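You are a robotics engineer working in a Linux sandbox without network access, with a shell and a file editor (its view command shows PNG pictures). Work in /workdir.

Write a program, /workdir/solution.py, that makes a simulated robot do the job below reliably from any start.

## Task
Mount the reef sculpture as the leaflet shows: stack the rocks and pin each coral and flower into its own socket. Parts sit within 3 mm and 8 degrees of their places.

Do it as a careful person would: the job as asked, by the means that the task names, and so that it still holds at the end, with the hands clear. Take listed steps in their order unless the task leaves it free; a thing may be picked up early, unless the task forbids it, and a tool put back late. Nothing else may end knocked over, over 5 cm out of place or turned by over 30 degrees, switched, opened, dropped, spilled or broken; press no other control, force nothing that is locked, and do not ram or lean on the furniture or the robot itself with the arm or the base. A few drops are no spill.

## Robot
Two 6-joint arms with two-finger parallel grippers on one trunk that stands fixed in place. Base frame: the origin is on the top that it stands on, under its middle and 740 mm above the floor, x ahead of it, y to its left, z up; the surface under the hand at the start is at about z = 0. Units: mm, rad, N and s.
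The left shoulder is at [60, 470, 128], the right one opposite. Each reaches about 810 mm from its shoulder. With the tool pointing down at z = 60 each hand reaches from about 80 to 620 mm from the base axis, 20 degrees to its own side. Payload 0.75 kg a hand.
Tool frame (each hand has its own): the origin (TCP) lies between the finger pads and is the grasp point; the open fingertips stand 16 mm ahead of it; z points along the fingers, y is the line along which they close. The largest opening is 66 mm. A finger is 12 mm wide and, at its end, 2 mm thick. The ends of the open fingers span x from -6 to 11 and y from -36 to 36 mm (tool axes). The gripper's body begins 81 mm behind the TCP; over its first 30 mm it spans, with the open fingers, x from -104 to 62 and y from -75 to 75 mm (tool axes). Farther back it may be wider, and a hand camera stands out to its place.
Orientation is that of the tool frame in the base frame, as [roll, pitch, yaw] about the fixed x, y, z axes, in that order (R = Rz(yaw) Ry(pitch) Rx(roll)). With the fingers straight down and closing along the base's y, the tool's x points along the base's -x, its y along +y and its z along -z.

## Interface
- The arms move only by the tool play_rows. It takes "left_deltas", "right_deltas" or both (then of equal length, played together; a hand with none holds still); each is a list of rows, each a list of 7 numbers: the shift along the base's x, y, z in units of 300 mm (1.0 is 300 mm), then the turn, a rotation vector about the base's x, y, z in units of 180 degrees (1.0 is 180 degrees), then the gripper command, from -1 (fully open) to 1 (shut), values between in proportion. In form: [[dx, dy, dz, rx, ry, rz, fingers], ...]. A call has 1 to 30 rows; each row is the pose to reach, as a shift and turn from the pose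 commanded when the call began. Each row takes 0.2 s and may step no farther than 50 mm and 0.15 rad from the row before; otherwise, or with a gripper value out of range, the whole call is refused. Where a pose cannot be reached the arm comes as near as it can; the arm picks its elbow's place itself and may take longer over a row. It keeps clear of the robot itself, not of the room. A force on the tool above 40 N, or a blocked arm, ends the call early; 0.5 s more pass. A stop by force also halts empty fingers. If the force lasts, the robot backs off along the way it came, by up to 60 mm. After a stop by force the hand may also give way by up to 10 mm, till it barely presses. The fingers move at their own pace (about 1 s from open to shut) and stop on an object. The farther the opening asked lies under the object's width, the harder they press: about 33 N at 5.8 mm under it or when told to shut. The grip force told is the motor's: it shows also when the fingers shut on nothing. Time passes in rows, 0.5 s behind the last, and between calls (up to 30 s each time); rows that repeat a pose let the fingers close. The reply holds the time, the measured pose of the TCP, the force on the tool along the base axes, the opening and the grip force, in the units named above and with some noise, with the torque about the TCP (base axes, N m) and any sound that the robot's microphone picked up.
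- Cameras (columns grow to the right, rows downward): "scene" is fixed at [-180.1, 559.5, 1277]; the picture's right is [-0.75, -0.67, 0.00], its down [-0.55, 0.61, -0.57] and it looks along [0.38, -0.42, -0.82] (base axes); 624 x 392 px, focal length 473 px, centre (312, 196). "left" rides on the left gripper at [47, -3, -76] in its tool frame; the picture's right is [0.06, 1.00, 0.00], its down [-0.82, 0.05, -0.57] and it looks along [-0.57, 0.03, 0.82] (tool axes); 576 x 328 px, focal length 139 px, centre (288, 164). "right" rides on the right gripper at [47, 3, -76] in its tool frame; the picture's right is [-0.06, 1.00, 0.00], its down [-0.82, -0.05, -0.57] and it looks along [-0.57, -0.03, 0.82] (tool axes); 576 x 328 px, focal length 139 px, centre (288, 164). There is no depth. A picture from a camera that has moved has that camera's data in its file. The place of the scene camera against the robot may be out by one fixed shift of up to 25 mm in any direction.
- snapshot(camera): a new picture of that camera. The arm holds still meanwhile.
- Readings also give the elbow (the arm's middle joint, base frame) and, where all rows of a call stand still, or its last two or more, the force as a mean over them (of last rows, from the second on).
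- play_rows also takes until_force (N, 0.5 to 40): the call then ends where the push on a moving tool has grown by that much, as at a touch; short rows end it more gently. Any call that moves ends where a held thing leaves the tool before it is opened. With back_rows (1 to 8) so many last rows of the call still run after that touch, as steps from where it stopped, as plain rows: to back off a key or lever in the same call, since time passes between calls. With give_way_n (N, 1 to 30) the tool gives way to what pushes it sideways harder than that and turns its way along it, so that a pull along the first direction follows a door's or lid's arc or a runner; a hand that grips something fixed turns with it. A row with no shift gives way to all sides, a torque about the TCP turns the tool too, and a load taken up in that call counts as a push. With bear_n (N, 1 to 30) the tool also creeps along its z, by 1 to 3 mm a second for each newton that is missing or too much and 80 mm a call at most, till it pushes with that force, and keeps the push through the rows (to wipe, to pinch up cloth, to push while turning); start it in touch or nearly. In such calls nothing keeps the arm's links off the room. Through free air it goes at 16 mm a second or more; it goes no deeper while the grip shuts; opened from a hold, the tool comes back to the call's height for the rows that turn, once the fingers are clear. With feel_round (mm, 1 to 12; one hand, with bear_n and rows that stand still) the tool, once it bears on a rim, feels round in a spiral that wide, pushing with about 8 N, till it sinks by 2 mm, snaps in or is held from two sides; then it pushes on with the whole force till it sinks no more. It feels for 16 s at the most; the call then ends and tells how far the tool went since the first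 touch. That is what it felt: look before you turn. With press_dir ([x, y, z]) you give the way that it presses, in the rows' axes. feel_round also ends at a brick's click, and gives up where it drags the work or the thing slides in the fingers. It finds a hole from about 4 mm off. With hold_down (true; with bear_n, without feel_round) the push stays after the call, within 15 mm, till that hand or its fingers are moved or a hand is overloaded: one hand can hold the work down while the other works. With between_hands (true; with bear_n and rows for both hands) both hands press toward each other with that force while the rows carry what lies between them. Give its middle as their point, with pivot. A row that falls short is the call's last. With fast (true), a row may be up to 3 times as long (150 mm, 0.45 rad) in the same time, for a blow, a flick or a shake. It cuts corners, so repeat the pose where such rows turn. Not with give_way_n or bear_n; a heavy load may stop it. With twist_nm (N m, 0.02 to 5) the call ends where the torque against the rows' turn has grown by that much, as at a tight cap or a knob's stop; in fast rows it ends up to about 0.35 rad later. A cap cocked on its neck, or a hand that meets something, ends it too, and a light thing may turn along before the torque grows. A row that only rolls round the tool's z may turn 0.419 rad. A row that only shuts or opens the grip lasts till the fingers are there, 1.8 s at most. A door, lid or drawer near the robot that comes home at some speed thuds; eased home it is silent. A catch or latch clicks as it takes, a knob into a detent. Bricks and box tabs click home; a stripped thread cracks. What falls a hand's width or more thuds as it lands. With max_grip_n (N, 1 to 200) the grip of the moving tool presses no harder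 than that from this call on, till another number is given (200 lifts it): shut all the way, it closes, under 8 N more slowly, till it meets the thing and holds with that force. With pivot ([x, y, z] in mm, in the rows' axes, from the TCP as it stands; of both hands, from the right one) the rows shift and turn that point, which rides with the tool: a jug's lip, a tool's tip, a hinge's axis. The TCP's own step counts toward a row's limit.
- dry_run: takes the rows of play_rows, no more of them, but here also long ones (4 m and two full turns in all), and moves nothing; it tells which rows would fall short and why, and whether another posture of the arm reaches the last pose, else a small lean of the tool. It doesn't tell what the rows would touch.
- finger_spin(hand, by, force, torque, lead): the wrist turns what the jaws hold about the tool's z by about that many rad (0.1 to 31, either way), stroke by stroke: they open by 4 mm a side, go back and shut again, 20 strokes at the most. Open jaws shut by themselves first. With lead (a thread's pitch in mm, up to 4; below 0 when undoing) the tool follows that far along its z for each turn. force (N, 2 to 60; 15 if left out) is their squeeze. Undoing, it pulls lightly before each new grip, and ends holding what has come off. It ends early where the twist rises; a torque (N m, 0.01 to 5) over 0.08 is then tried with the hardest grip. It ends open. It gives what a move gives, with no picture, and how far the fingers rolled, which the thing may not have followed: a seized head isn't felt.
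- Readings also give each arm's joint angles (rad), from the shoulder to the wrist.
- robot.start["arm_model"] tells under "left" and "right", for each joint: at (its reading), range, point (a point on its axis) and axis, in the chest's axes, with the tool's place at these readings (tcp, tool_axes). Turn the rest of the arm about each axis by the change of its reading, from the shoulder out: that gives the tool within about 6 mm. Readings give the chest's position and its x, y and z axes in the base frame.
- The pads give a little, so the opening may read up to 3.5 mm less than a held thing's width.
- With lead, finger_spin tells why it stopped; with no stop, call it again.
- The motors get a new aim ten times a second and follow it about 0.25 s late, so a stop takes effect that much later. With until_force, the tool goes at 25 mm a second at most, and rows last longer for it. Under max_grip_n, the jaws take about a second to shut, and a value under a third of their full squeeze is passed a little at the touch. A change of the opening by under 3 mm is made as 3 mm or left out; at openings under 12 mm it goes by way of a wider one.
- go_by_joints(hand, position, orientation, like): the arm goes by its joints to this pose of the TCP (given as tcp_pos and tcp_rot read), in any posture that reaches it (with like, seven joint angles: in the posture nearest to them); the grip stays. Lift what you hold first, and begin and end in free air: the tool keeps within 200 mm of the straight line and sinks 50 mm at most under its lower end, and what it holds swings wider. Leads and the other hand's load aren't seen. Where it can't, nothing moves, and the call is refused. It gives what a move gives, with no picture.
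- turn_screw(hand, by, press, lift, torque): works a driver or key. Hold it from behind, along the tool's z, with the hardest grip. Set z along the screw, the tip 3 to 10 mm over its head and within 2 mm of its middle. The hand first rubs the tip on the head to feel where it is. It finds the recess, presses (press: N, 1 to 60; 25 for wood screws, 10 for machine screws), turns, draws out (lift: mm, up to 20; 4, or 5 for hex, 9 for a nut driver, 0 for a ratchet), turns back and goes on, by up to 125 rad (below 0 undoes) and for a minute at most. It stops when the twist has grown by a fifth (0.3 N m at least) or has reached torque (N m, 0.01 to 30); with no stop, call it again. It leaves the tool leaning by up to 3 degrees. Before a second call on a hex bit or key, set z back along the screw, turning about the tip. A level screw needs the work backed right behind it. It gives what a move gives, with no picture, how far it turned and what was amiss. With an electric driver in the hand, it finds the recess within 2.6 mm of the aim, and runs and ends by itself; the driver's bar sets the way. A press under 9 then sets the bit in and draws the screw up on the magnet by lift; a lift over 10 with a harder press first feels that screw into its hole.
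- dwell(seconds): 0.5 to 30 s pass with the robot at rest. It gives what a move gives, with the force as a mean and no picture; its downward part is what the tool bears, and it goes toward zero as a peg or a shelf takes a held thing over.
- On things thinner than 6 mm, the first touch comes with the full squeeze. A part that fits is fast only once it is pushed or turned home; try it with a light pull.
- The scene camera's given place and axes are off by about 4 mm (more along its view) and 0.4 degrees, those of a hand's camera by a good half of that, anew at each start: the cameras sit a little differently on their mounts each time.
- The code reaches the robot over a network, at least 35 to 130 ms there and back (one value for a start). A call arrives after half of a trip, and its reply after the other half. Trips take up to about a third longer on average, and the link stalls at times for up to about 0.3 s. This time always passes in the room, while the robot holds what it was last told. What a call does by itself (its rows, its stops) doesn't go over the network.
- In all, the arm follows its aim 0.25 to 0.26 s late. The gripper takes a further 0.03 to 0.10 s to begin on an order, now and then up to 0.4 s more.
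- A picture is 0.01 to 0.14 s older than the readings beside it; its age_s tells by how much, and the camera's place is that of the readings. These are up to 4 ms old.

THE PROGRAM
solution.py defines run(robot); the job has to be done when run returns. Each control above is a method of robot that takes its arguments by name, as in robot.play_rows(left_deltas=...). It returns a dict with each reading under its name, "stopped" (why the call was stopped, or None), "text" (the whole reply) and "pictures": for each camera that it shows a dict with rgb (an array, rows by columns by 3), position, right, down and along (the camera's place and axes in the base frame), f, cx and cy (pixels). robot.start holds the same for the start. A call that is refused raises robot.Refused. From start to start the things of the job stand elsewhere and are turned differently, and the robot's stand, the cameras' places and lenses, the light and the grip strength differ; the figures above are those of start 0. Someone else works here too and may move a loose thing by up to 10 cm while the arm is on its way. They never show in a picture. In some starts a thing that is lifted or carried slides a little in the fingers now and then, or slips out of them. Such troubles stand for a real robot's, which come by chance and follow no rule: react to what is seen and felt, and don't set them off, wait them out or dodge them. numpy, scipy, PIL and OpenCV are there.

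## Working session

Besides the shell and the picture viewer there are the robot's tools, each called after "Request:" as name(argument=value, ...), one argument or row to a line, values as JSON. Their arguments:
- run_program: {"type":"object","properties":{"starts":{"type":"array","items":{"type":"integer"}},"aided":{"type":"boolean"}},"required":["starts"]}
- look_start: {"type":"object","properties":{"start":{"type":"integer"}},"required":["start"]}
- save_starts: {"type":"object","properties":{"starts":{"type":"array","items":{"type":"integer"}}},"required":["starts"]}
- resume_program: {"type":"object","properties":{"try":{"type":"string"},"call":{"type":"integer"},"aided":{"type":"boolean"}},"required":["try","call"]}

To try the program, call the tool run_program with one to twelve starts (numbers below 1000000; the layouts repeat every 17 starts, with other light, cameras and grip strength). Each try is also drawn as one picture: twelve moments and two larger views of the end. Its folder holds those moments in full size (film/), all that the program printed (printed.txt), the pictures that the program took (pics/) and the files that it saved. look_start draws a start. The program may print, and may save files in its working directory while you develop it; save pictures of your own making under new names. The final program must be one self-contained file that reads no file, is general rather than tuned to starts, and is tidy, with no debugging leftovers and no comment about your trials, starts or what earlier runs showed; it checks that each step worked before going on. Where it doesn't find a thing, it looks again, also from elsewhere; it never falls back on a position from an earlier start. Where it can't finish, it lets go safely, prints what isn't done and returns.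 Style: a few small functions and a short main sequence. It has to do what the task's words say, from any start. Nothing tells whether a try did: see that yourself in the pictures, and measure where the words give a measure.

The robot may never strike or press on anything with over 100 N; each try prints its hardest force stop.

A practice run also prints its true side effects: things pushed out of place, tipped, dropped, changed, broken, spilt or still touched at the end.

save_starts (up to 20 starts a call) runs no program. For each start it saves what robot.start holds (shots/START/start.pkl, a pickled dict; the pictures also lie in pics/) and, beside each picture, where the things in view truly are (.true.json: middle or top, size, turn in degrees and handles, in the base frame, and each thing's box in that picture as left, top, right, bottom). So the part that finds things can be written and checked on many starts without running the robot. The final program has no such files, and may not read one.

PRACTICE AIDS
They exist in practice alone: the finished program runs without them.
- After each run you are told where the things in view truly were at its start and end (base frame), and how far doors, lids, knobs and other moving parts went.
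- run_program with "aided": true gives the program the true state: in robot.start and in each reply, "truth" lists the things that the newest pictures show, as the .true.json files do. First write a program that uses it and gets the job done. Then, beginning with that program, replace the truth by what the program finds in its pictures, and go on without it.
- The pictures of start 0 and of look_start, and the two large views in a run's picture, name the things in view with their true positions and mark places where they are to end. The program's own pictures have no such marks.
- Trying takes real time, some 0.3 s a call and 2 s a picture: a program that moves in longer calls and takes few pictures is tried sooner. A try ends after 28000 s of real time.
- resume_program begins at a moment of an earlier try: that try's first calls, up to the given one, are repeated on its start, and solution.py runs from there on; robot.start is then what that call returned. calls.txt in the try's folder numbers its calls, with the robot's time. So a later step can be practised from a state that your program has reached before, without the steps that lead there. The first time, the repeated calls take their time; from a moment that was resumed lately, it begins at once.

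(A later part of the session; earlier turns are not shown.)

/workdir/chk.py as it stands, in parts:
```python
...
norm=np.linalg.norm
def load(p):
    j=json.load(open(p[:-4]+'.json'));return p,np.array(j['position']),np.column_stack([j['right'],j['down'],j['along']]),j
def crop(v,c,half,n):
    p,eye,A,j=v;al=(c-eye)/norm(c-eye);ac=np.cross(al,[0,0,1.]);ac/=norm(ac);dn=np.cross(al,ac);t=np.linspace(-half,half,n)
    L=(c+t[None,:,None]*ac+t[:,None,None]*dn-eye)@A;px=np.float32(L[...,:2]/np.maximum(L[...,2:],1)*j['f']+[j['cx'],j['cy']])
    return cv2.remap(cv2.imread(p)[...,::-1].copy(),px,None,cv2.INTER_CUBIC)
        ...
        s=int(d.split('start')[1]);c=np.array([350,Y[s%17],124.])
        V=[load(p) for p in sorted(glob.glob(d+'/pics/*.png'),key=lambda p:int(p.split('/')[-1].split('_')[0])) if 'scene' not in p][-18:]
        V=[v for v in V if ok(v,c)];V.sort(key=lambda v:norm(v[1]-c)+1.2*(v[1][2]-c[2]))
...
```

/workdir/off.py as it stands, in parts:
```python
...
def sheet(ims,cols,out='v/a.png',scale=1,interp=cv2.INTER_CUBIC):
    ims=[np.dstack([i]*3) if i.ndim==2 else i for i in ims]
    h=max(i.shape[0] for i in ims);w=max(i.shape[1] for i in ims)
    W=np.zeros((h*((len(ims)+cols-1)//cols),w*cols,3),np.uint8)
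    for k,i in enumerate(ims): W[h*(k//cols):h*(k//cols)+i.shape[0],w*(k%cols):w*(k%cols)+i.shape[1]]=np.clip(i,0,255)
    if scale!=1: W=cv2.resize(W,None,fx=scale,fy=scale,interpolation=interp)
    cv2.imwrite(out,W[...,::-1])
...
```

Request:
run_program(
  starts=[112,113,114,115,116,117,118,119,120,121,122,123],
  aided=false,
)

```text
start 112: the program ran to its end; ended at 1522 s after 1013 calls; force stops 0; side effects: none; picture: runs/026_start112/film.png
truly, at the start (base frame, mm): reef base middle [350.0, -40.0, 27.0], turned -90.0 degrees; middle rock middle [445.0, 250.0, 46.0], turned -84.0 degrees; peak rock middle [245.0, 185.0, 39.0], turned -90.0 degrees; pinned rose middle [349.0, -556.0, 17.0], turned 68.0 degrees; pinned tube sponge middle [176.0, 321.0, 12.0], turned -107.0 degrees; pinned dahlia middle [570.0, -309.0, 19.0], turned 27.0 degrees; pinned branch coral middle [211.0, 442.0, 20.0], turned -68.0 degrees; pinned lettuce coral middle [470.0, -415.0, 27.0], turned -58.0 degrees; pinned rose middle [320.0, -340.0, 24.0], turned -27.0 degrees; pinned tube sponge middle [665.0, -413.0, 25.0], turned -18.0 degrees; pinned dahlia middle [325.0, 185.0, 26.0], turned 4.0 degrees; pinned lettuce coral middle [245.0, 260.0, 27.0], turned 98.0 degrees; pinned branch coral middle [485.0, -544.0, 20.0], turned -142.0 degrees; pinned lettuce coral middle [320.0, -415.0, 27.0], turned 20.0 degrees; pinned rose middle [249.0, -558.0, 17.0], turned 137.0 degrees; pinned branch coral middle [437.0, 439.0, 20.0], turned 53.0 degrees
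truly, at the end (base frame, mm): reef base middle [350.0, -40.0, 27.0], turned -90.0 degrees; middle rock middle [350.0, -40.0, 68.0], turned -90.0 degrees; peak rock middle [351.0, -40.0, 94.0], turned -89.0 degrees; pinned rose middle [351.0, -104.0, 79.0], turned -174.0 degrees; pinned tube sponge middle [403.0, 50.0, 54.0], turned -35.0 degrees; pinned dahlia middle [394.0, -3.0, 81.0], turned 48.0 degrees; pinned branch coral middle [265.0, -5.0, 49.0], turned 53.0 degrees; pinned lettuce coral middle [436.0, -74.0, 49.0], turned 102.0 degrees; pinned rose middle [306.0, -4.0, 79.0], turned -5.0 degrees; pinned tube sponge middle [297.0, -130.0, 54.0], turned 2.0 degrees; pinned dahlia middle [350.0, 71.0, 48.0], turned 34.0 degrees; pinned lettuce coral middle [297.0, 50.0, 49.0], turned 58.0 degrees; pinned branch coral middle [403.0, -130.0, 49.0], turned -21.0 degrees; pinned lettuce coral middle [307.0, -76.0, 82.0], turned 42.0 degrees; pinned rose middle [265.0, -74.0, 46.0], turned -22.0 degrees; pinned branch coral middle [394.0, -75.0, 82.0], turned -16.0 degrees
Looking again: the right arm cannot take that posture.
The sculpture is mounted.

start 113: the program ran to its end; ended at 1427 s after 942 calls; force stops 0; side effects: none; picture: runs/026_start113/film.png
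truly, at the start (base frame, mm): reef base middle [350.0, -40.0, 27.0], turned -90.0 degrees; middle rock middle [445.0, 250.0, 46.0], turned -84.0 degrees; peak rock middle [245.0, 185.0, 39.0], turned -90.0 degrees; pinned rose middle [245.0, -415.0, 24.0], turned -121.0 degrees; pinned tube sponge middle [245.0, 335.0, 32.0], turned 51.0 degrees; pinned dahlia middle [395.0, -340.0, 26.0], turned 114.0 degrees; pinned branch coral middle [325.0, 260.0, 27.0], turned -43.0 degrees; pinned lettuce coral middle [492.0, -471.0, 20.0], turned 68.0 degrees; pinned rose middle [343.0, -513.0, 17.0], turned -46.0 degrees; pinned tube sponge middle [395.0, -265.0, 32.0], turned 67.0 degrees; pinned dahlia middle [464.0, 419.0, 19.0], turned -145.0 degrees; pinned lettuce coral middle [130.0, 335.0, 20.0], turned 111.0 degrees; pinned branch coral middle [642.0, -381.0, 20.0], turned 178.0 degrees; pinned lettuce coral middle [419.0, -511.0, 20.0], turned -144.0 degrees; pinned rose middle [245.0, -473.0, 17.0], turned -77.0 degrees; pinned branch coral middle [392.0, 475.0, 20.0], turned 43.0 degrees
truly, at the end (base frame, mm): reef base middle [350.0, -40.0, 27.0], turned -90.0 degrees; middle rock middle [349.0, -40.0, 68.0], turned -90.0 degrees; peak rock middle [349.0, -40.0, 94.0], turned -89.0 degrees; pinned rose middle [435.0, -6.0, 46.0], turned -120.0 degrees; pinned tube sponge middle [403.0, 50.0, 54.0], turned 30.0 degrees; pinned dahlia middle [393.0, -4.0, 81.0], turned 115.0 degrees; pinned branch coral middle [394.0, -75.0, 82.0], turned -74.0 degrees; pinned lettuce coral middle [435.0, -75.0, 49.0], turned 128.0 degrees; pinned rose middle [350.0, -104.0, 79.0], turned -15.0 degrees; pinned tube sponge middle [349.0, 25.0, 87.0], turned 78.0 degrees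; pinned dahlia middle [350.0, 71.0, 48.0], turned -155.0 degrees; pinned lettuce coral middle [297.0, 49.0, 49.0], turned -39.0 degrees; pinned branch coral middle [403.0, -130.0, 49.0], turned -132.0 degrees; pinned lettuce coral middle [306.0, -76.0, 82.0], turned -114.0 degrees; pinned rose middle [264.0, -74.0, 46.0], turned 51.0 degrees; pinned branch coral middle [264.0, -6.0, 49.0], turned -37.0 degrees
Looking again: the peak rock is not where it was.
The sculpture is mounted.

start 114: the program ran to its end; ended at 1332 s after 846 calls; force stops 0; side effects: none; picture: runs/026_start114/film.png
truly, at the start (base frame, mm): reef base middle [350.0, -40.0, 27.0], turned -90.0 degrees; middle rock middle [445.0, 250.0, 46.0], turned -84.0 degrees; peak rock middle [245.0, 185.0, 39.0], turned -90.0 degrees; pinned rose middle [245.0, -415.0, 24.0], turned -121.0 degrees; pinned tube sponge middle [147.0, 359.0, 25.0], turned 159.0 degrees; pinned dahlia middle [395.0, -340.0, 26.0], turned 114.0 degrees; pinned branch coral middle [353.0, 486.0, 20.0], turned -23.0 degrees; pinned lettuce coral middle [490.0, -546.0, 20.0], turned 68.0 degrees; pinned rose middle [320.0, -340.0, 24.0], turned -27.0 degrees; pinned tube sponge middle [638.0, -334.0, 25.0], turned 124.0 degrees; pinned dahlia middle [325.0, 185.0, 26.0], turned 4.0 degrees; pinned lettuce coral middle [245.0, 260.0, 27.0], turned 98.0 degrees; pinned branch coral middle [616.0, -405.0, 20.0], turned -77.0 degrees; pinned lettuce coral middle [279.0, -475.0, 20.0], turned 106.0 degrees; pinned rose middle [362.0, -526.0, 17.0], turned -176.0 degrees; pinned branch coral middle [371.0, 401.0, 10.0], turned -116.0 degrees
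truly, at the end (base frame, mm): reef base middle [350.0, -40.0, 27.0], turned -90.0 degrees; middle rock middle [350.0, -39.0, 68.0], turned -90.0 degrees; peak rock middle [349.0, -40.0, 94.0], turned -90.0 degrees; pinned rose middle [264.0, -74.0, 46.0], turned 40.0 degrees; pinned tube sponge middle [403.0, 50.0, 54.0], turned -91.0 degrees; pinned dahlia middle [394.0, -4.0, 81.0], turned 135.0 degrees; pinned branch coral middle [264.0, -6.0, 49.0], turned -32.0 degrees; pinned lettuce coral middle [306.0, -75.0, 82.0], turned 168.0 degrees; pinned rose middle [435.0, -6.0, 46.0], turned -45.0 degrees; pinned tube sponge middle [297.0, -130.0, 54.0], turned -176.0 degrees; pinned dahlia middle [350.0, 71.0, 48.0], turned -27.0 degrees; pinned lettuce coral middle [297.0, 50.0, 49.0], turned 118.0 degrees; pinned branch coral middle [403.0, -130.0, 49.0], turned 13.0 degrees; pinned lettuce coral middle [436.0, -74.0, 49.0], turned -54.0 degrees; pinned rose middle [350.0, -103.0, 79.0], turned -145.0 degrees; pinned branch coral middle [394.0, -75.0, 82.0], turned 111.0 degrees
The sculpture is mounted.

start 115: the program ran to its end; ended at 1662 s after 1021 calls; force stops 0; side effects: none; picture: runs/026_start115/film.png
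truly, at the start (base frame, mm): reef base middle [350.0, 60.0, 27.0], turned -90.0 degrees; middle rock middle [445.0, 350.0, 46.0], turned -84.0 degrees; peak rock middle [245.0, 285.0, 39.0], turned -90.0 degrees; pinned rose middle [330.0, -407.0, 17.0], turned 177.0 degrees; pinned tube sponge middle [245.0, 435.0, 32.0], turned 51.0 degrees; pinned dahlia middle [240.0, -414.0, 19.0], turned -13.0 degrees; pinned branch coral middle [298.0, 543.0, 20.0], turned 164.0 degrees; pinned lettuce coral middle [492.0, -448.0, 20.0], turned 35.0 degrees; pinned rose middle [320.0, -240.0, 24.0], turned -27.0 degrees; pinned tube sponge middle [671.0, -291.0, 25.0], turned -45.0 degrees; pinned dahlia middle [505.0, 81.0, 19.0], turned -4.0 degrees; pinned lettuce coral middle [245.0, 360.0, 27.0], turned 98.0 degrees; pinned branch coral middle [332.0, -474.0, 20.0], turned -41.0 degrees; pinned lettuce coral middle [117.0, -336.0, 20.0], turned -84.0 degrees; pinned rose middle [622.0, -402.0, 11.0], turned 92.0 degrees; pinned branch coral middle [353.0, 618.0, 20.0], turned -104.0 degrees
truly, at the end (base frame, mm): reef base middle [350.0, 60.0, 27.0], turned -90.0 degrees; middle rock middle [350.0, 61.0, 68.0], turned -90.0 degrees; peak rock middle [349.0, 61.0, 94.0], turned -89.0 degrees; pinned rose middle [350.0, -3.0, 79.0], turned -178.0 degrees; pinned tube sponge middle [403.0, 150.0, 54.0], turned -158.0 degrees; pinned dahlia middle [350.0, -51.0, 48.0], turned -73.0 degrees; pinned branch coral middle [394.0, 25.0, 82.0], turned 134.0 degrees; pinned lettuce coral middle [306.0, 24.0, 82.0], turned 75.0 degrees; pinned rose middle [436.0, 95.0, 46.0], turned 144.0 degrees; pinned tube sponge middle [297.0, -30.0, 54.0], turned -6.0 degrees; pinned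 dahlia middle [350.0, 171.0, 48.0], turned 3.0 degrees; pinned lettuce coral middle [297.0, 150.0, 49.0], turned 80.0 degrees; pinned branch coral middle [403.0, -30.0, 49.0], turned 9.0 degrees; pinned lettuce coral middle [435.0, 26.0, 49.0], turned -54.0 degrees; pinned rose middle [264.0, 26.0, 46.0], turned -6.0 degrees; pinned branch coral middle [264.0, 94.0, 49.0], turned 156.0 degrees
Looking again: the frill is not where it was.
The sculpture is mounted.

start 116: the program ran to its end; ended at 1454 s after 945 calls; force stops 0; side effects: none; picture: runs/026_start116/film.png
truly, at the start (base frame, mm): reef base middle [350.0, -40.0, 27.0], turned -90.0 degrees; middle rock middle [445.0, 250.0, 46.0], turned -84.0 degrees; peak rock middle [245.0, 185.0, 39.0], turned -90.0 degrees; pinned rose middle [170.0, -392.0, 17.0], turned -25.0 degrees; pinned tube sponge middle [114.0, 322.0, 25.0], turned -171.0 degrees; pinned dahlia middle [395.0, -340.0, 26.0], turned 114.0 degrees; pinned branch coral middle [219.0, 400.0, 10.0], turned 56.0 degrees; pinned lettuce coral middle [621.0, -307.0, 20.0], turned -89.0 degrees; pinned rose middle [502.0, -206.0, 17.0], turned 92.0 degrees; pinned tube sponge middle [540.0, -408.0, 11.0], turned 75.0 degrees; pinned dahlia middle [325.0, 185.0, 26.0], turned 4.0 degrees; pinned lettuce coral middle [245.0, 260.0, 27.0], turned 98.0 degrees; pinned branch coral middle [469.0, -540.0, 20.0], turned -167.0 degrees; pinned lettuce coral middle [226.0, -504.0, 20.0], turned 1.0 degrees; pinned rose middle [245.0, -340.0, 24.0], turned -168.0 degrees; pinned branch coral middle [426.0, 519.0, 20.0], turned 126.0 degrees
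truly, at the end (base frame, mm): reef base middle [350.0, -40.0, 27.0], turned -90.0 degrees; middle rock middle [351.0, -40.0, 68.0], turned -90.0 degrees; peak rock middle [351.0, -40.0, 94.0], turned -90.0 degrees; pinned rose middle [265.0, -74.0, 46.0], turned -111.0 degrees; pinned tube sponge middle [403.0, 50.0, 54.0], turned 18.0 degrees; pinned dahlia middle [395.0, -4.0, 81.0], turned 134.0 degrees; pinned branch coral middle [395.0, -76.0, 82.0], turned 75.0 degrees; pinned lettuce coral middle [436.0, -74.0, 49.0], turned 1.0 degrees; pinned rose middle [307.0, -4.0, 79.0], turned 14.0 degrees; pinned tube sponge middle [297.0, -129.0, 54.0], turned 155.0 degrees; pinned dahlia middle [350.0, 71.0, 48.0], turned -28.0 degrees; pinned lettuce coral middle [297.0, 49.0, 49.0], turned 57.0 degrees; pinned branch coral middle [403.0, -130.0, 49.0], turned -26.0 degrees; pinned lettuce coral middle [307.0, -75.0, 82.0], turned -160.0 degrees; pinned rose middle [436.0, -5.0, 46.0], turned 172.0 degrees; pinned branch coral middle [265.0, -6.0, 49.0], turned 44.0 degrees
The sculpture is mounted.

start 117: the program ran to its end; ended at 1369 s after 879 calls; force stops 0; side effects: none; picture: runs/026_start117/film.png
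truly, at the start (base frame, mm): reef base middle [350.0, -40.0, 27.0], turned -90.0 degrees; middle rock middle [445.0, 250.0, 46.0], turned -84.0 degrees; peak rock middle [245.0, 185.0, 39.0], turned -90.0 degrees; pinned rose middle [331.0, -522.0, 17.0], turned 67.0 degrees; pinned tube sponge middle [245.0, 335.0, 32.0], turned 51.0 degrees; pinned dahlia middle [395.0, -340.0, 26.0], turned 114.0 degrees; pinned branch coral middle [325.0, 260.0, 27.0], turned -43.0 degrees; pinned lettuce coral middle [547.0, -539.0, 20.0], turned -174.0 degrees; pinned rose middle [61.0, -326.0, 17.0], turned 84.0 degrees; pinned tube sponge middle [626.0, -326.0, 25.0], turned -24.0 degrees; pinned dahlia middle [325.0, 185.0, 26.0], turned 4.0 degrees; pinned lettuce coral middle [128.0, 338.0, 20.0], turned 97.0 degrees; pinned branch coral middle [292.0, -534.0, 10.0], turned -104.0 degrees; pinned lettuce coral middle [582.0, -407.0, 20.0], turned -124.0 degrees; pinned rose middle [184.0, -285.0, 17.0], turned 149.0 degrees; pinned branch coral middle [362.0, 433.0, 20.0], turned -14.0 degrees
truly, at the end (base frame, mm): reef base middle [350.0, -40.0, 27.0], turned -90.0 degrees; middle rock middle [350.0, -41.0, 68.0], turned -90.0 degrees; peak rock middle [350.0, -40.0, 94.0], turned -90.0 degrees; pinned rose middle [265.0, -74.0, 46.0], turned 135.0 degrees; pinned tube sponge middle [403.0, 49.0, 54.0], turned -19.0 degrees; pinned dahlia middle [350.0, -151.0, 48.0], turned 163.0 degrees; pinned branch coral middle [394.0, -76.0, 82.0], turned -74.0 degrees; pinned lettuce coral middle [306.0, -77.0, 82.0], turned -84.0 degrees; pinned rose middle [436.0, -6.0, 46.0], turned -145.0 degrees; pinned tube sponge middle [297.0, -130.0, 54.0], turned -4.0 degrees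; pinned dahlia middle [350.0, 71.0, 48.0], turned -35.0 degrees; pinned lettuce coral middle [297.0, 50.0, 49.0], turned -53.0 degrees; pinned branch coral middle [403.0, -130.0, 49.0], turned 109.0 degrees; pinned lettuce coral middle [435.0, -74.0, 49.0], turned 46.0 degrees; pinned rose middle [306.0, -5.0, 79.0], turned -21.0 degrees; pinned branch coral middle [264.0, -6.0, 49.0], turned -84.0 degrees
The sculpture is mounted.

start 118: the program ran to its end; ended at 1329 s after 849 calls; force stops 0; side effects: none; picture: runs/026_start118/film.png
truly, at the start (base frame, mm): reef base middle [350.0, 60.0, 27.0], turned -90.0 degrees; middle rock middle [445.0, 350.0, 46.0], turned -84.0 degrees; peak rock middle [245.0, 285.0, 39.0], turned -90.0 degrees; pinned rose middle [259.0, -301.0, 24.0], turned -121.0 degrees; pinned tube sponge middle [190.0, 440.0, 25.0], turned 37.0 degrees; pinned dahlia middle [612.0, -277.0, 19.0], turned -85.0 degrees; pinned branch coral middle [215.0, 537.0, 20.0], turned -65.0 degrees; pinned lettuce coral middle [548.0, -212.0, 20.0], turned 163.0 degrees; pinned rose middle [607.0, -368.0, 17.0], turned -115.0 degrees; pinned tube sponge middle [409.0, -151.0, 32.0], turned 67.0 degrees; pinned dahlia middle [325.0, 285.0, 26.0], turned 4.0 degrees; pinned lettuce coral middle [245.0, 360.0, 27.0], turned 98.0 degrees; pinned branch coral middle [168.0, -393.0, 20.0], turned 165.0 degrees; pinned lettuce coral middle [240.0, -396.0, 20.0], turned -61.0 degrees; pinned rose middle [259.0, -226.0, 24.0], turned -168.0 degrees; pinned branch coral middle [397.0, 587.0, 20.0], turned -97.0 degrees
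truly, at the end (base frame, mm): reef base middle [350.0, 60.0, 27.0], turned -90.0 degrees; middle rock middle [350.0, 60.0, 68.0], turned -89.0 degrees; peak rock middle [350.0, 61.0, 94.0], turned -89.0 degrees; pinned rose middle [436.0, 94.0, 46.0], turned 86.0 degrees; pinned tube sponge middle [403.0, 150.0, 54.0], turned 58.0 degrees; pinned dahlia middle [394.0, 97.0, 81.0], turned -65.0 degrees; pinned branch coral middle [394.0, 26.0, 82.0], turned 96.0 degrees; pinned lettuce coral middle [436.0, 26.0, 49.0], turned 146.0 degrees; pinned rose middle [351.0, -3.0, 79.0], turned -66.0 degrees; pinned tube sponge middle [349.0, 124.0, 87.0], turned 127.0 degrees; pinned dahlia middle [350.0, 171.0, 48.0], turned -5.0 degrees; pinned lettuce coral middle [297.0, 150.0, 49.0], turned 76.0 degrees; pinned branch coral middle [403.0, -29.0, 49.0], turned 89.0 degrees; pinned lettuce coral middle [307.0, 24.0, 82.0], turned 99.0 degrees; pinned rose middle [306.0, 95.0, 79.0], turned -168.0 degrees; pinned branch coral middle [264.0, 94.0, 49.0], turned -114.0 degrees
The sculpture is mounted.

start 119: the program ran to its end; ended at 1353 s after 883 calls; force stops 0; side effects: none; picture: runs/026_start119/film.png
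truly, at the start (base frame, mm): reef base middle [350.0, -40.0, 27.0], turned -90.0 degrees; middle rock middle [445.0, 250.0, 46.0], turned -84.0 degrees; peak rock middle [245.0, 185.0, 39.0], turned -90.0 degrees; pinned rose middle [245.0, -415.0, 24.0], turned -121.0 degrees; pinned tube sponge middle [245.0, 335.0, 32.0], turned 51.0 degrees; pinned dahlia middle [584.0, -311.0, 19.0], turned 13.0 degrees; pinned branch coral middle [325.0, 260.0, 27.0], turned -43.0 degrees; pinned lettuce coral middle [470.0, -415.0, 27.0], turned -58.0 degrees; pinned rose middle [320.0, -340.0, 24.0], turned -27.0 degrees; pinned tube sponge middle [395.0, -265.0, 32.0], turned 67.0 degrees; pinned dahlia middle [316.0, 485.0, 16.0], turned 0.0 degrees; pinned lettuce coral middle [159.0, 337.0, 20.0], turned 156.0 degrees; pinned branch coral middle [661.0, -406.0, 20.0], turned 110.0 degrees; pinned lettuce coral middle [220.0, -475.0, 20.0], turned 76.0 degrees; pinned rose middle [185.0, -333.0, 17.0], turned 77.0 degrees; pinned branch coral middle [427.0, 451.0, 20.0], turned -103.0 degrees
truly, at the end (base frame, mm): reef base middle [350.0, -40.0, 27.0], turned -90.0 degrees; middle rock middle [350.0, -40.0, 68.0], turned -89.0 degrees; peak rock middle [351.0, -40.0, 94.0], turned -89.0 degrees; pinned rose middle [352.0, -104.0, 79.0], turned -180.0 degrees; pinned tube sponge middle [403.0, 50.0, 54.0], turned 30.0 degrees; pinned dahlia middle [393.0, -3.0, 81.0], turned -36.0 degrees; pinned branch coral middle [394.0, -74.0, 82.0], turned -12.0 degrees; pinned lettuce coral middle [436.0, -75.0, 49.0], turned 71.0 degrees; pinned rose middle [265.0, -74.0, 46.0], turned -47.0 degrees; pinned tube sponge middle [297.0, -130.0, 54.0], turned 66.0 degrees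; pinned dahlia middle [350.0, 71.0, 48.0], turned -12.0 degrees; pinned lettuce coral middle [297.0, 50.0, 49.0], turned 6.0 degrees; pinned branch coral middle [403.0, -130.0, 49.0], turned -169.0 degrees; pinned lettuce coral middle [307.0, -77.0, 82.0], turned -15.0 degrees; pinned rose middle [436.0, -5.0, 46.0], turned -96.0 degrees; pinned branch coral middle [264.0, -6.0, 49.0], turned -125.0 degrees
The sculpture is mounted.

start 120: the program ran to its end; ended at 1333 s after 868 calls; force stops 0; side effects: none; picture: runs/026_start120/film.png
truly, at the start (base frame, mm): reef base middle [350.0, -40.0, 27.0], turned -90.0 degrees; middle rock middle [445.0, 250.0, 46.0], turned -84.0 degrees; peak rock middle [245.0, 185.0, 39.0], turned -90.0 degrees; pinned rose middle [245.0, -415.0, 24.0], turned -121.0 degrees; pinned tube sponge middle [139.0, 343.0, 25.0], turned 93.0 degrees; pinned dahlia middle [488.0, -549.0, 19.0], turned -77.0 degrees; pinned branch coral middle [673.0, 212.0, 20.0], turned 112.0 degrees; pinned lettuce coral middle [248.0, -473.0, 20.0], turned -75.0 degrees; pinned rose middle [320.0, -340.0, 24.0], turned -27.0 degrees; pinned tube sponge middle [609.0, -448.0, 25.0], turned 142.0 degrees; pinned dahlia middle [415.0, 390.0, 19.0], turned -166.0 degrees; pinned lettuce coral middle [245.0, 260.0, 27.0], turned 98.0 degrees; pinned branch coral middle [316.0, -509.0, 20.0], turned -176.0 degrees; pinned lettuce coral middle [122.0, -350.0, 20.0], turned 167.0 degrees; pinned rose middle [245.0, -340.0, 24.0], turned -168.0 degrees; pinned branch coral middle [218.0, 392.0, 20.0], turned -85.0 degrees
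truly, at the end (base frame, mm): reef base middle [350.0, -40.0, 27.0], turned -90.0 degrees; middle rock middle [350.0, -40.0, 68.0], turned -91.0 degrees; peak rock middle [349.0, -40.0, 94.0], turned -88.0 degrees; pinned rose middle [349.0, -103.0, 79.0], turned 8.0 degrees; pinned tube sponge middle [403.0, 50.0, 54.0], turned -137.0 degrees; pinned dahlia middle [350.0, -151.0, 48.0], turned -18.0 degrees; pinned branch coral middle [393.0, -76.0, 82.0], turned 110.0 degrees; pinned lettuce coral middle [305.0, -74.0, 82.0], turned 81.0 degrees; pinned rose middle [435.0, -6.0, 46.0], turned -46.0 degrees; pinned tube sponge middle [297.0, -130.0, 54.0], turned -148.0 degrees; pinned dahlia middle [350.0, 71.0, 48.0], turned 54.0 degrees; pinned lettuce coral middle [297.0, 50.0, 49.0], turned 58.0 degrees; pinned branch coral middle [403.0, -130.0, 49.0], turned -106.0 degrees; pinned lettuce coral middle [436.0, -74.0, 49.0], turned -94.0 degrees; pinned rose middle [264.0, -74.0, 46.0], turned -138.0 degrees; pinned branch coral middle [264.0, -6.0, 49.0], turned 126.0 degrees
The sculpture is mounted.

start 121: the program ran to its end; ended at 1348 s after 859 calls; force stops 0; side effects: none; picture: runs/026_start121/film.png
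truly, at the start (base frame, mm): reef base middle [350.0, -40.0, 27.0], turned -90.0 degrees; middle rock middle [445.0, 250.0, 46.0], turned -84.0 degrees; peak rock middle [245.0, 185.0, 39.0], turned -90.0 degrees; pinned rose middle [264.0, -552.0, 17.0], turned 178.0 degrees; pinned dahlia middle [395.0, -340.0, 26.0], turned 114.0 degrees; pinned branch coral middle [305.0, 472.0, 20.0], turned -121.0 degrees; pinned lettuce coral middle [470.0, -415.0, 27.0], turned -58.0 degrees; pinned rose middle [536.0, -542.0, 17.0], turned -75.0 degrees; pinned tube sponge middle [585.0, -369.0, 25.0], turned 126.0 degrees; pinned dahlia middle [215.0, 436.0, 19.0], turned 109.0 degrees; pinned lettuce coral middle [245.0, 260.0, 27.0], turned 98.0 degrees; pinned branch coral middle [328.0, -515.0, 20.0], turned 94.0 degrees; pinned lettuce coral middle [201.0, -512.0, 20.0], turned 136.0 degrees; pinned rose middle [440.0, -548.0, 17.0], turned -142.0 degrees; pinned branch coral middle [398.0, 400.0, 10.0], turned 171.0 degrees; pinned dahlia middle [470.0, -340.0, 26.0], turned -105.0 degrees
truly, at the end (base frame, mm): reef base middle [350.0, -40.0, 27.0], turned -90.0 degrees; middle rock middle [350.0, -40.0, 68.0], turned -90.0 degrees; peak rock middle [349.0, -41.0, 94.0], turned -90.0 degrees; pinned rose middle [350.0, -104.0, 79.0], turned -63.0 degrees; pinned tube sponge middle [403.0, 50.0, 54.0], turned 143.0 degrees; pinned dahlia middle [394.0, -5.0, 81.0], turned 152.0 degrees; pinned branch coral middle [265.0, -6.0, 49.0], turned 167.0 degrees; pinned lettuce coral middle [306.0, -76.0, 82.0], turned -41.0 degrees; pinned rose middle [435.0, -6.0, 46.0], turned -57.0 degrees; pinned tube sponge middle [297.0, -130.0, 54.0], turned 165.0 degrees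; pinned dahlia middle [350.0, 71.0, 48.0], turned -142.0 degrees; pinned lettuce coral middle [297.0, 50.0, 49.0], turned 57.0 degrees; pinned branch coral middle [403.0, -130.0, 49.0], turned 153.0 degrees; pinned lettuce coral middle [436.0, -74.0, 49.0], turned 155.0 degrees; pinned rose middle [264.0, -74.0, 46.0], turned -63.0 degrees; pinned branch coral middle [394.0, -76.0, 82.0], turned 21.0 degrees
The sculpture is mounted.

start 122: the program ran to its end; ended at 1399 s after 903 calls; force stops 0; side effects: none; picture: runs/026_start122/film.png
truly, at the start (base frame, mm): reef base middle [350.0, 60.0, 27.0], turned -90.0 degrees; middle rock middle [445.0, 350.0, 46.0], turned -84.0 degrees; peak rock middle [245.0, 285.0, 39.0], turned -90.0 degrees; pinned rose middle [70.0, -265.0, 17.0], turned 145.0 degrees; pinned tube sponge middle [245.0, 435.0, 32.0], turned 51.0 degrees; pinned dahlia middle [395.0, -240.0, 26.0], turned 114.0 degrees; pinned branch coral middle [372.0, 493.0, 20.0], turned -8.0 degrees; pinned lettuce coral middle [490.0, -373.0, 20.0], turned -129.0 degrees; pinned rose middle [529.0, -194.0, 17.0], turned 97.0 degrees; pinned tube sponge middle [395.0, -165.0, 32.0], turned 67.0 degrees; pinned dahlia middle [325.0, 285.0, 26.0], turned 4.0 degrees; pinned branch coral middle [478.0, -443.0, 20.0], turned 107.0 degrees; pinned lettuce coral middle [320.0, -315.0, 27.0], turned 20.0 degrees; pinned rose middle [189.0, -247.0, 17.0], turned -55.0 degrees; pinned branch coral middle [302.0, 587.0, 20.0], turned -41.0 degrees; pinned dahlia middle [603.0, -270.0, 19.0], turned 73.0 degrees
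truly, at the end (base frame, mm): reef base middle [350.0, 60.0, 27.0], turned -90.0 degrees; middle rock middle [349.0, 60.0, 68.0], turned -90.0 degrees; peak rock middle [349.0, 60.0, 94.0], turned -90.0 degrees; pinned rose middle [264.0, 26.0, 46.0], turned -97.0 degrees; pinned tube sponge middle [403.0, 150.0, 54.0], turned -129.0 degrees; pinned dahlia middle [394.0, 96.0, 81.0], turned 93.0 degrees; pinned branch coral middle [394.0, 24.0, 82.0], turned -85.0 degrees; pinned lettuce coral middle [306.0, 24.0, 82.0], turned -136.0 degrees; pinned rose middle [305.0, 95.0, 79.0], turned 107.0 degrees; pinned tube sponge middle [297.0, -30.0, 54.0], turned 68.0 degrees; pinned dahlia middle [350.0, 171.0, 48.0], turned -15.0 degrees; pinned lettuce coral middle [297.0, 150.0, 49.0], turned 79.0 degrees; pinned branch coral middle [403.0, -30.0, 49.0], turned -133.0 degrees; pinned lettuce coral middle [435.0, 26.0, 49.0], turned -5.0 degrees; pinned rose middle [436.0, 94.0, 46.0], turned -34.0 degrees; pinned branch coral middle [264.0, 94.0, 49.0], turned -81.0 degrees
The sculpture is mounted.

start 123: the program ran to its end; ended at 1338 s after 860 calls; force stops 0; side effects: none; picture: runs/026_start123/film.png
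truly, at the start (base frame, mm): reef base middle [350.0, 60.0, 27.0], turned -90.0 degrees; middle rock middle [445.0, 350.0, 46.0], turned -84.0 degrees; peak rock middle [245.0, 285.0, 39.0], turned -90.0 degrees; pinned rose middle [245.0, -315.0, 24.0], turned -121.0 degrees; pinned tube sponge middle [161.0, 382.0, 25.0], turned 33.0 degrees; pinned dahlia middle [406.0, -453.0, 19.0], turned -152.0 degrees; pinned branch coral middle [485.0, 506.0, 20.0], turned -7.0 degrees; pinned lettuce coral middle [641.0, -427.0, 20.0], turned -154.0 degrees; pinned rose middle [91.0, -340.0, 17.0], turned 165.0 degrees; pinned tube sponge middle [395.0, -165.0, 32.0], turned 67.0 degrees; pinned dahlia middle [297.0, 546.0, 19.0], turned 63.0 degrees; pinned lettuce coral middle [245.0, 360.0, 27.0], turned 98.0 degrees; pinned branch coral middle [504.0, -77.0, 20.0], turned -89.0 degrees; pinned lettuce coral middle [320.0, -315.0, 27.0], turned 20.0 degrees; pinned rose middle [98.0, -277.0, 17.0], turned -136.0 degrees; pinned branch coral middle [502.0, 181.0, 20.0], turned 143.0 degrees
truly, at the end (base frame, mm): reef base middle [350.0, 60.0, 27.0], turned -90.0 degrees; middle rock middle [350.0, 60.0, 68.0], turned -90.0 degrees; peak rock middle [349.0, 59.0, 94.0], turned -90.0 degrees; pinned rose middle [436.0, 94.0, 46.0], turned 56.0 degrees; pinned tube sponge middle [403.0, 149.0, 54.0], turned -17.0 degrees; pinned dahlia middle [350.0, -51.0, 48.0], turned -133.0 degrees; pinned branch coral middle [264.0, 94.0, 49.0], turned -87.0 degrees; pinned lettuce coral middle [306.0, 23.0, 82.0], turned -104.0 degrees; pinned rose middle [264.0, 26.0, 46.0], turned -25.0 degrees; pinned tube sponge middle [350.0, 123.0, 87.0], turned 56.0 degrees; pinned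 dahlia middle [350.0, 171.0, 48.0], turned -17.0 degrees; pinned lettuce coral middle [297.0, 150.0, 49.0], turned 79.0 degrees; pinned branch coral middle [403.0, -30.0, 49.0], turned -59.0 degrees; pinned lettuce coral middle [436.0, 25.0, 49.0], turned -7.0 degrees; pinned rose middle [306.0, 96.0, 79.0], turned 15.0 degrees; pinned branch coral middle [393.0, 24.0, 82.0], turned 123.0 degrees
The sculpture is mounted.
```

```bash
cd /workdir && export OMP_NUM_THREADS=1 OPENBLAS_NUM_THREADS=1 && python3 chk2.py 026 112=-40 113=-40 114=-40 115=60 116=-40; md5sum solution.py runs/026_start112/solution.py; head -5 runs/026_start112/calls.txt | cut -c1-200; grep -il 'thud\|slip\|left the tool\|leaves' runs/026_start*/calls.txt; grep -n -i 'go_by_joints\|stop\|refus\|short\|reach' runs/026_start112/calls.txt | cut -c1-220 | head
```

```text
14b5978361f239826a597666bf04ddcb  solution.py
14b5978361f239826a597666bf04ddcb  runs/026_start112/solution.py
1 0.8 s go_by_joints
2 1.5 s go_by_joints
3 2.8 s play_rows
4 5.6 s play_rows
5 5.6 s snapshot
1:1 0.8 s go_by_joints
2:2 1.5 s go_by_joints
353:353 531.4 s go_by_joints
```

View /workdir/v/a.png

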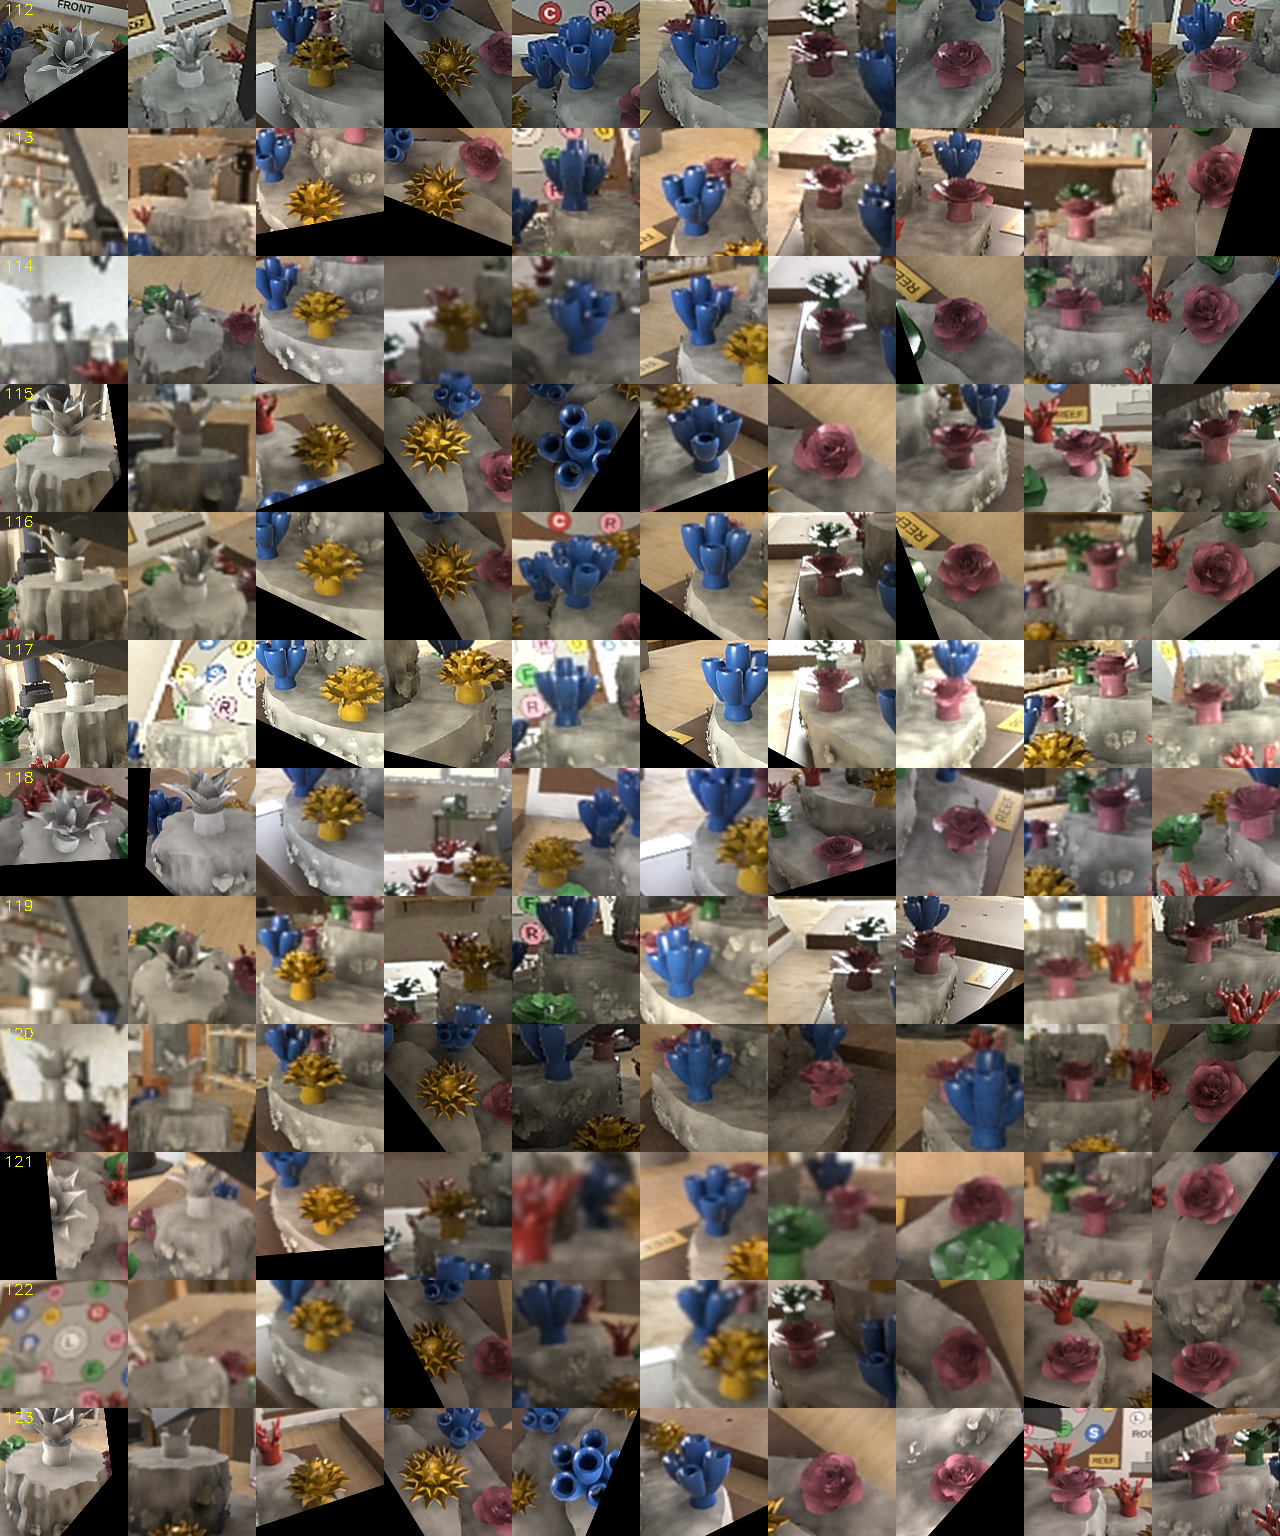

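```bash
cd /workdir && export OMP_NUM_THREADS=1 OPENBLAS_NUM_THREADS=1 && python3 - <<'E'
from chk import *
ims=[]
for s,c in ((121,[350,24.1,88]),(123,[350,-4.1,84]),(122,[350,60,124])):
    c=np.array(c,float);d=f'runs/026_start{s}'
    V=[load(p) for p in sorted(glob.glob(d+'/pics/*.png'),key=lambda p:int(p.split('/')[-1].split('_')[0])) if 'scene' not in p][-17:]
    def inside(v):
        L=(c-v[1])@v[2];u=L[:2]/max(L[2],1)*v[3]['f']+[v[3]['cx'],v[3]['cy']];return L[2]>20 and 40<u[0]<536 and 10<u[1]<200
    W=sorted(filter(inside,V),key=lambda v:norm(v[1]-c))
    for v in (W+W)[:6]:
        im=crop(v,c,45,210);cv2.putText(im,str(s),(3,14),0,.5,(255,255,0),1);ims.append(im)
sheet(ims,6)
E
```

```text
(no output)
```

View /workdir/v/a.png

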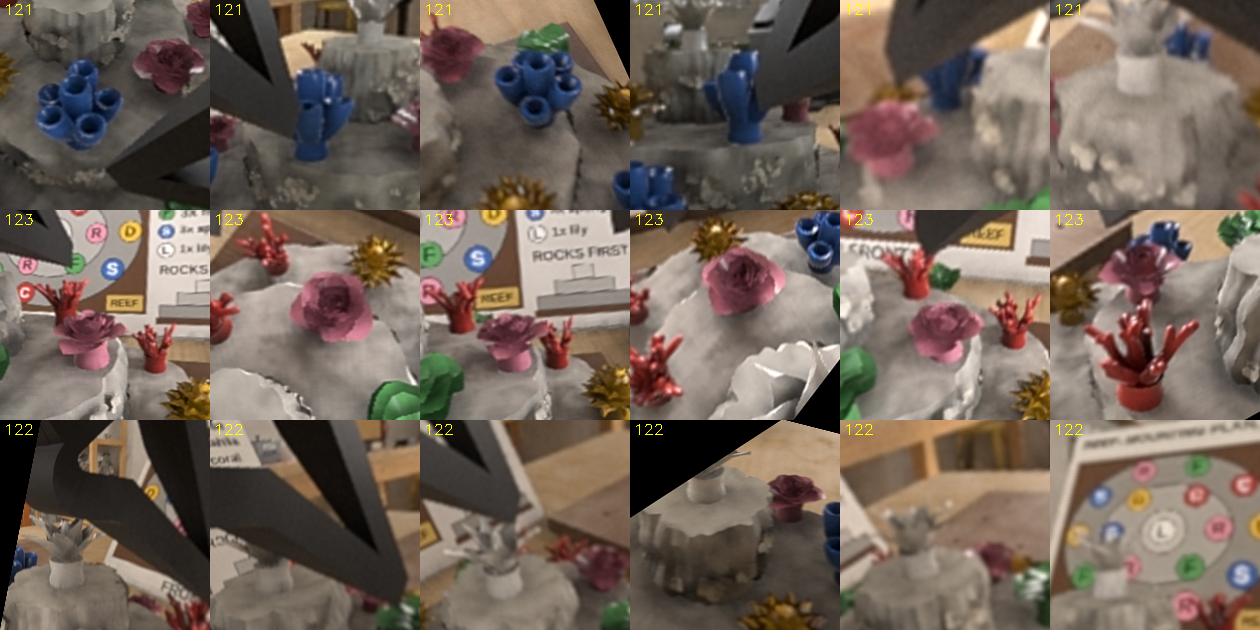

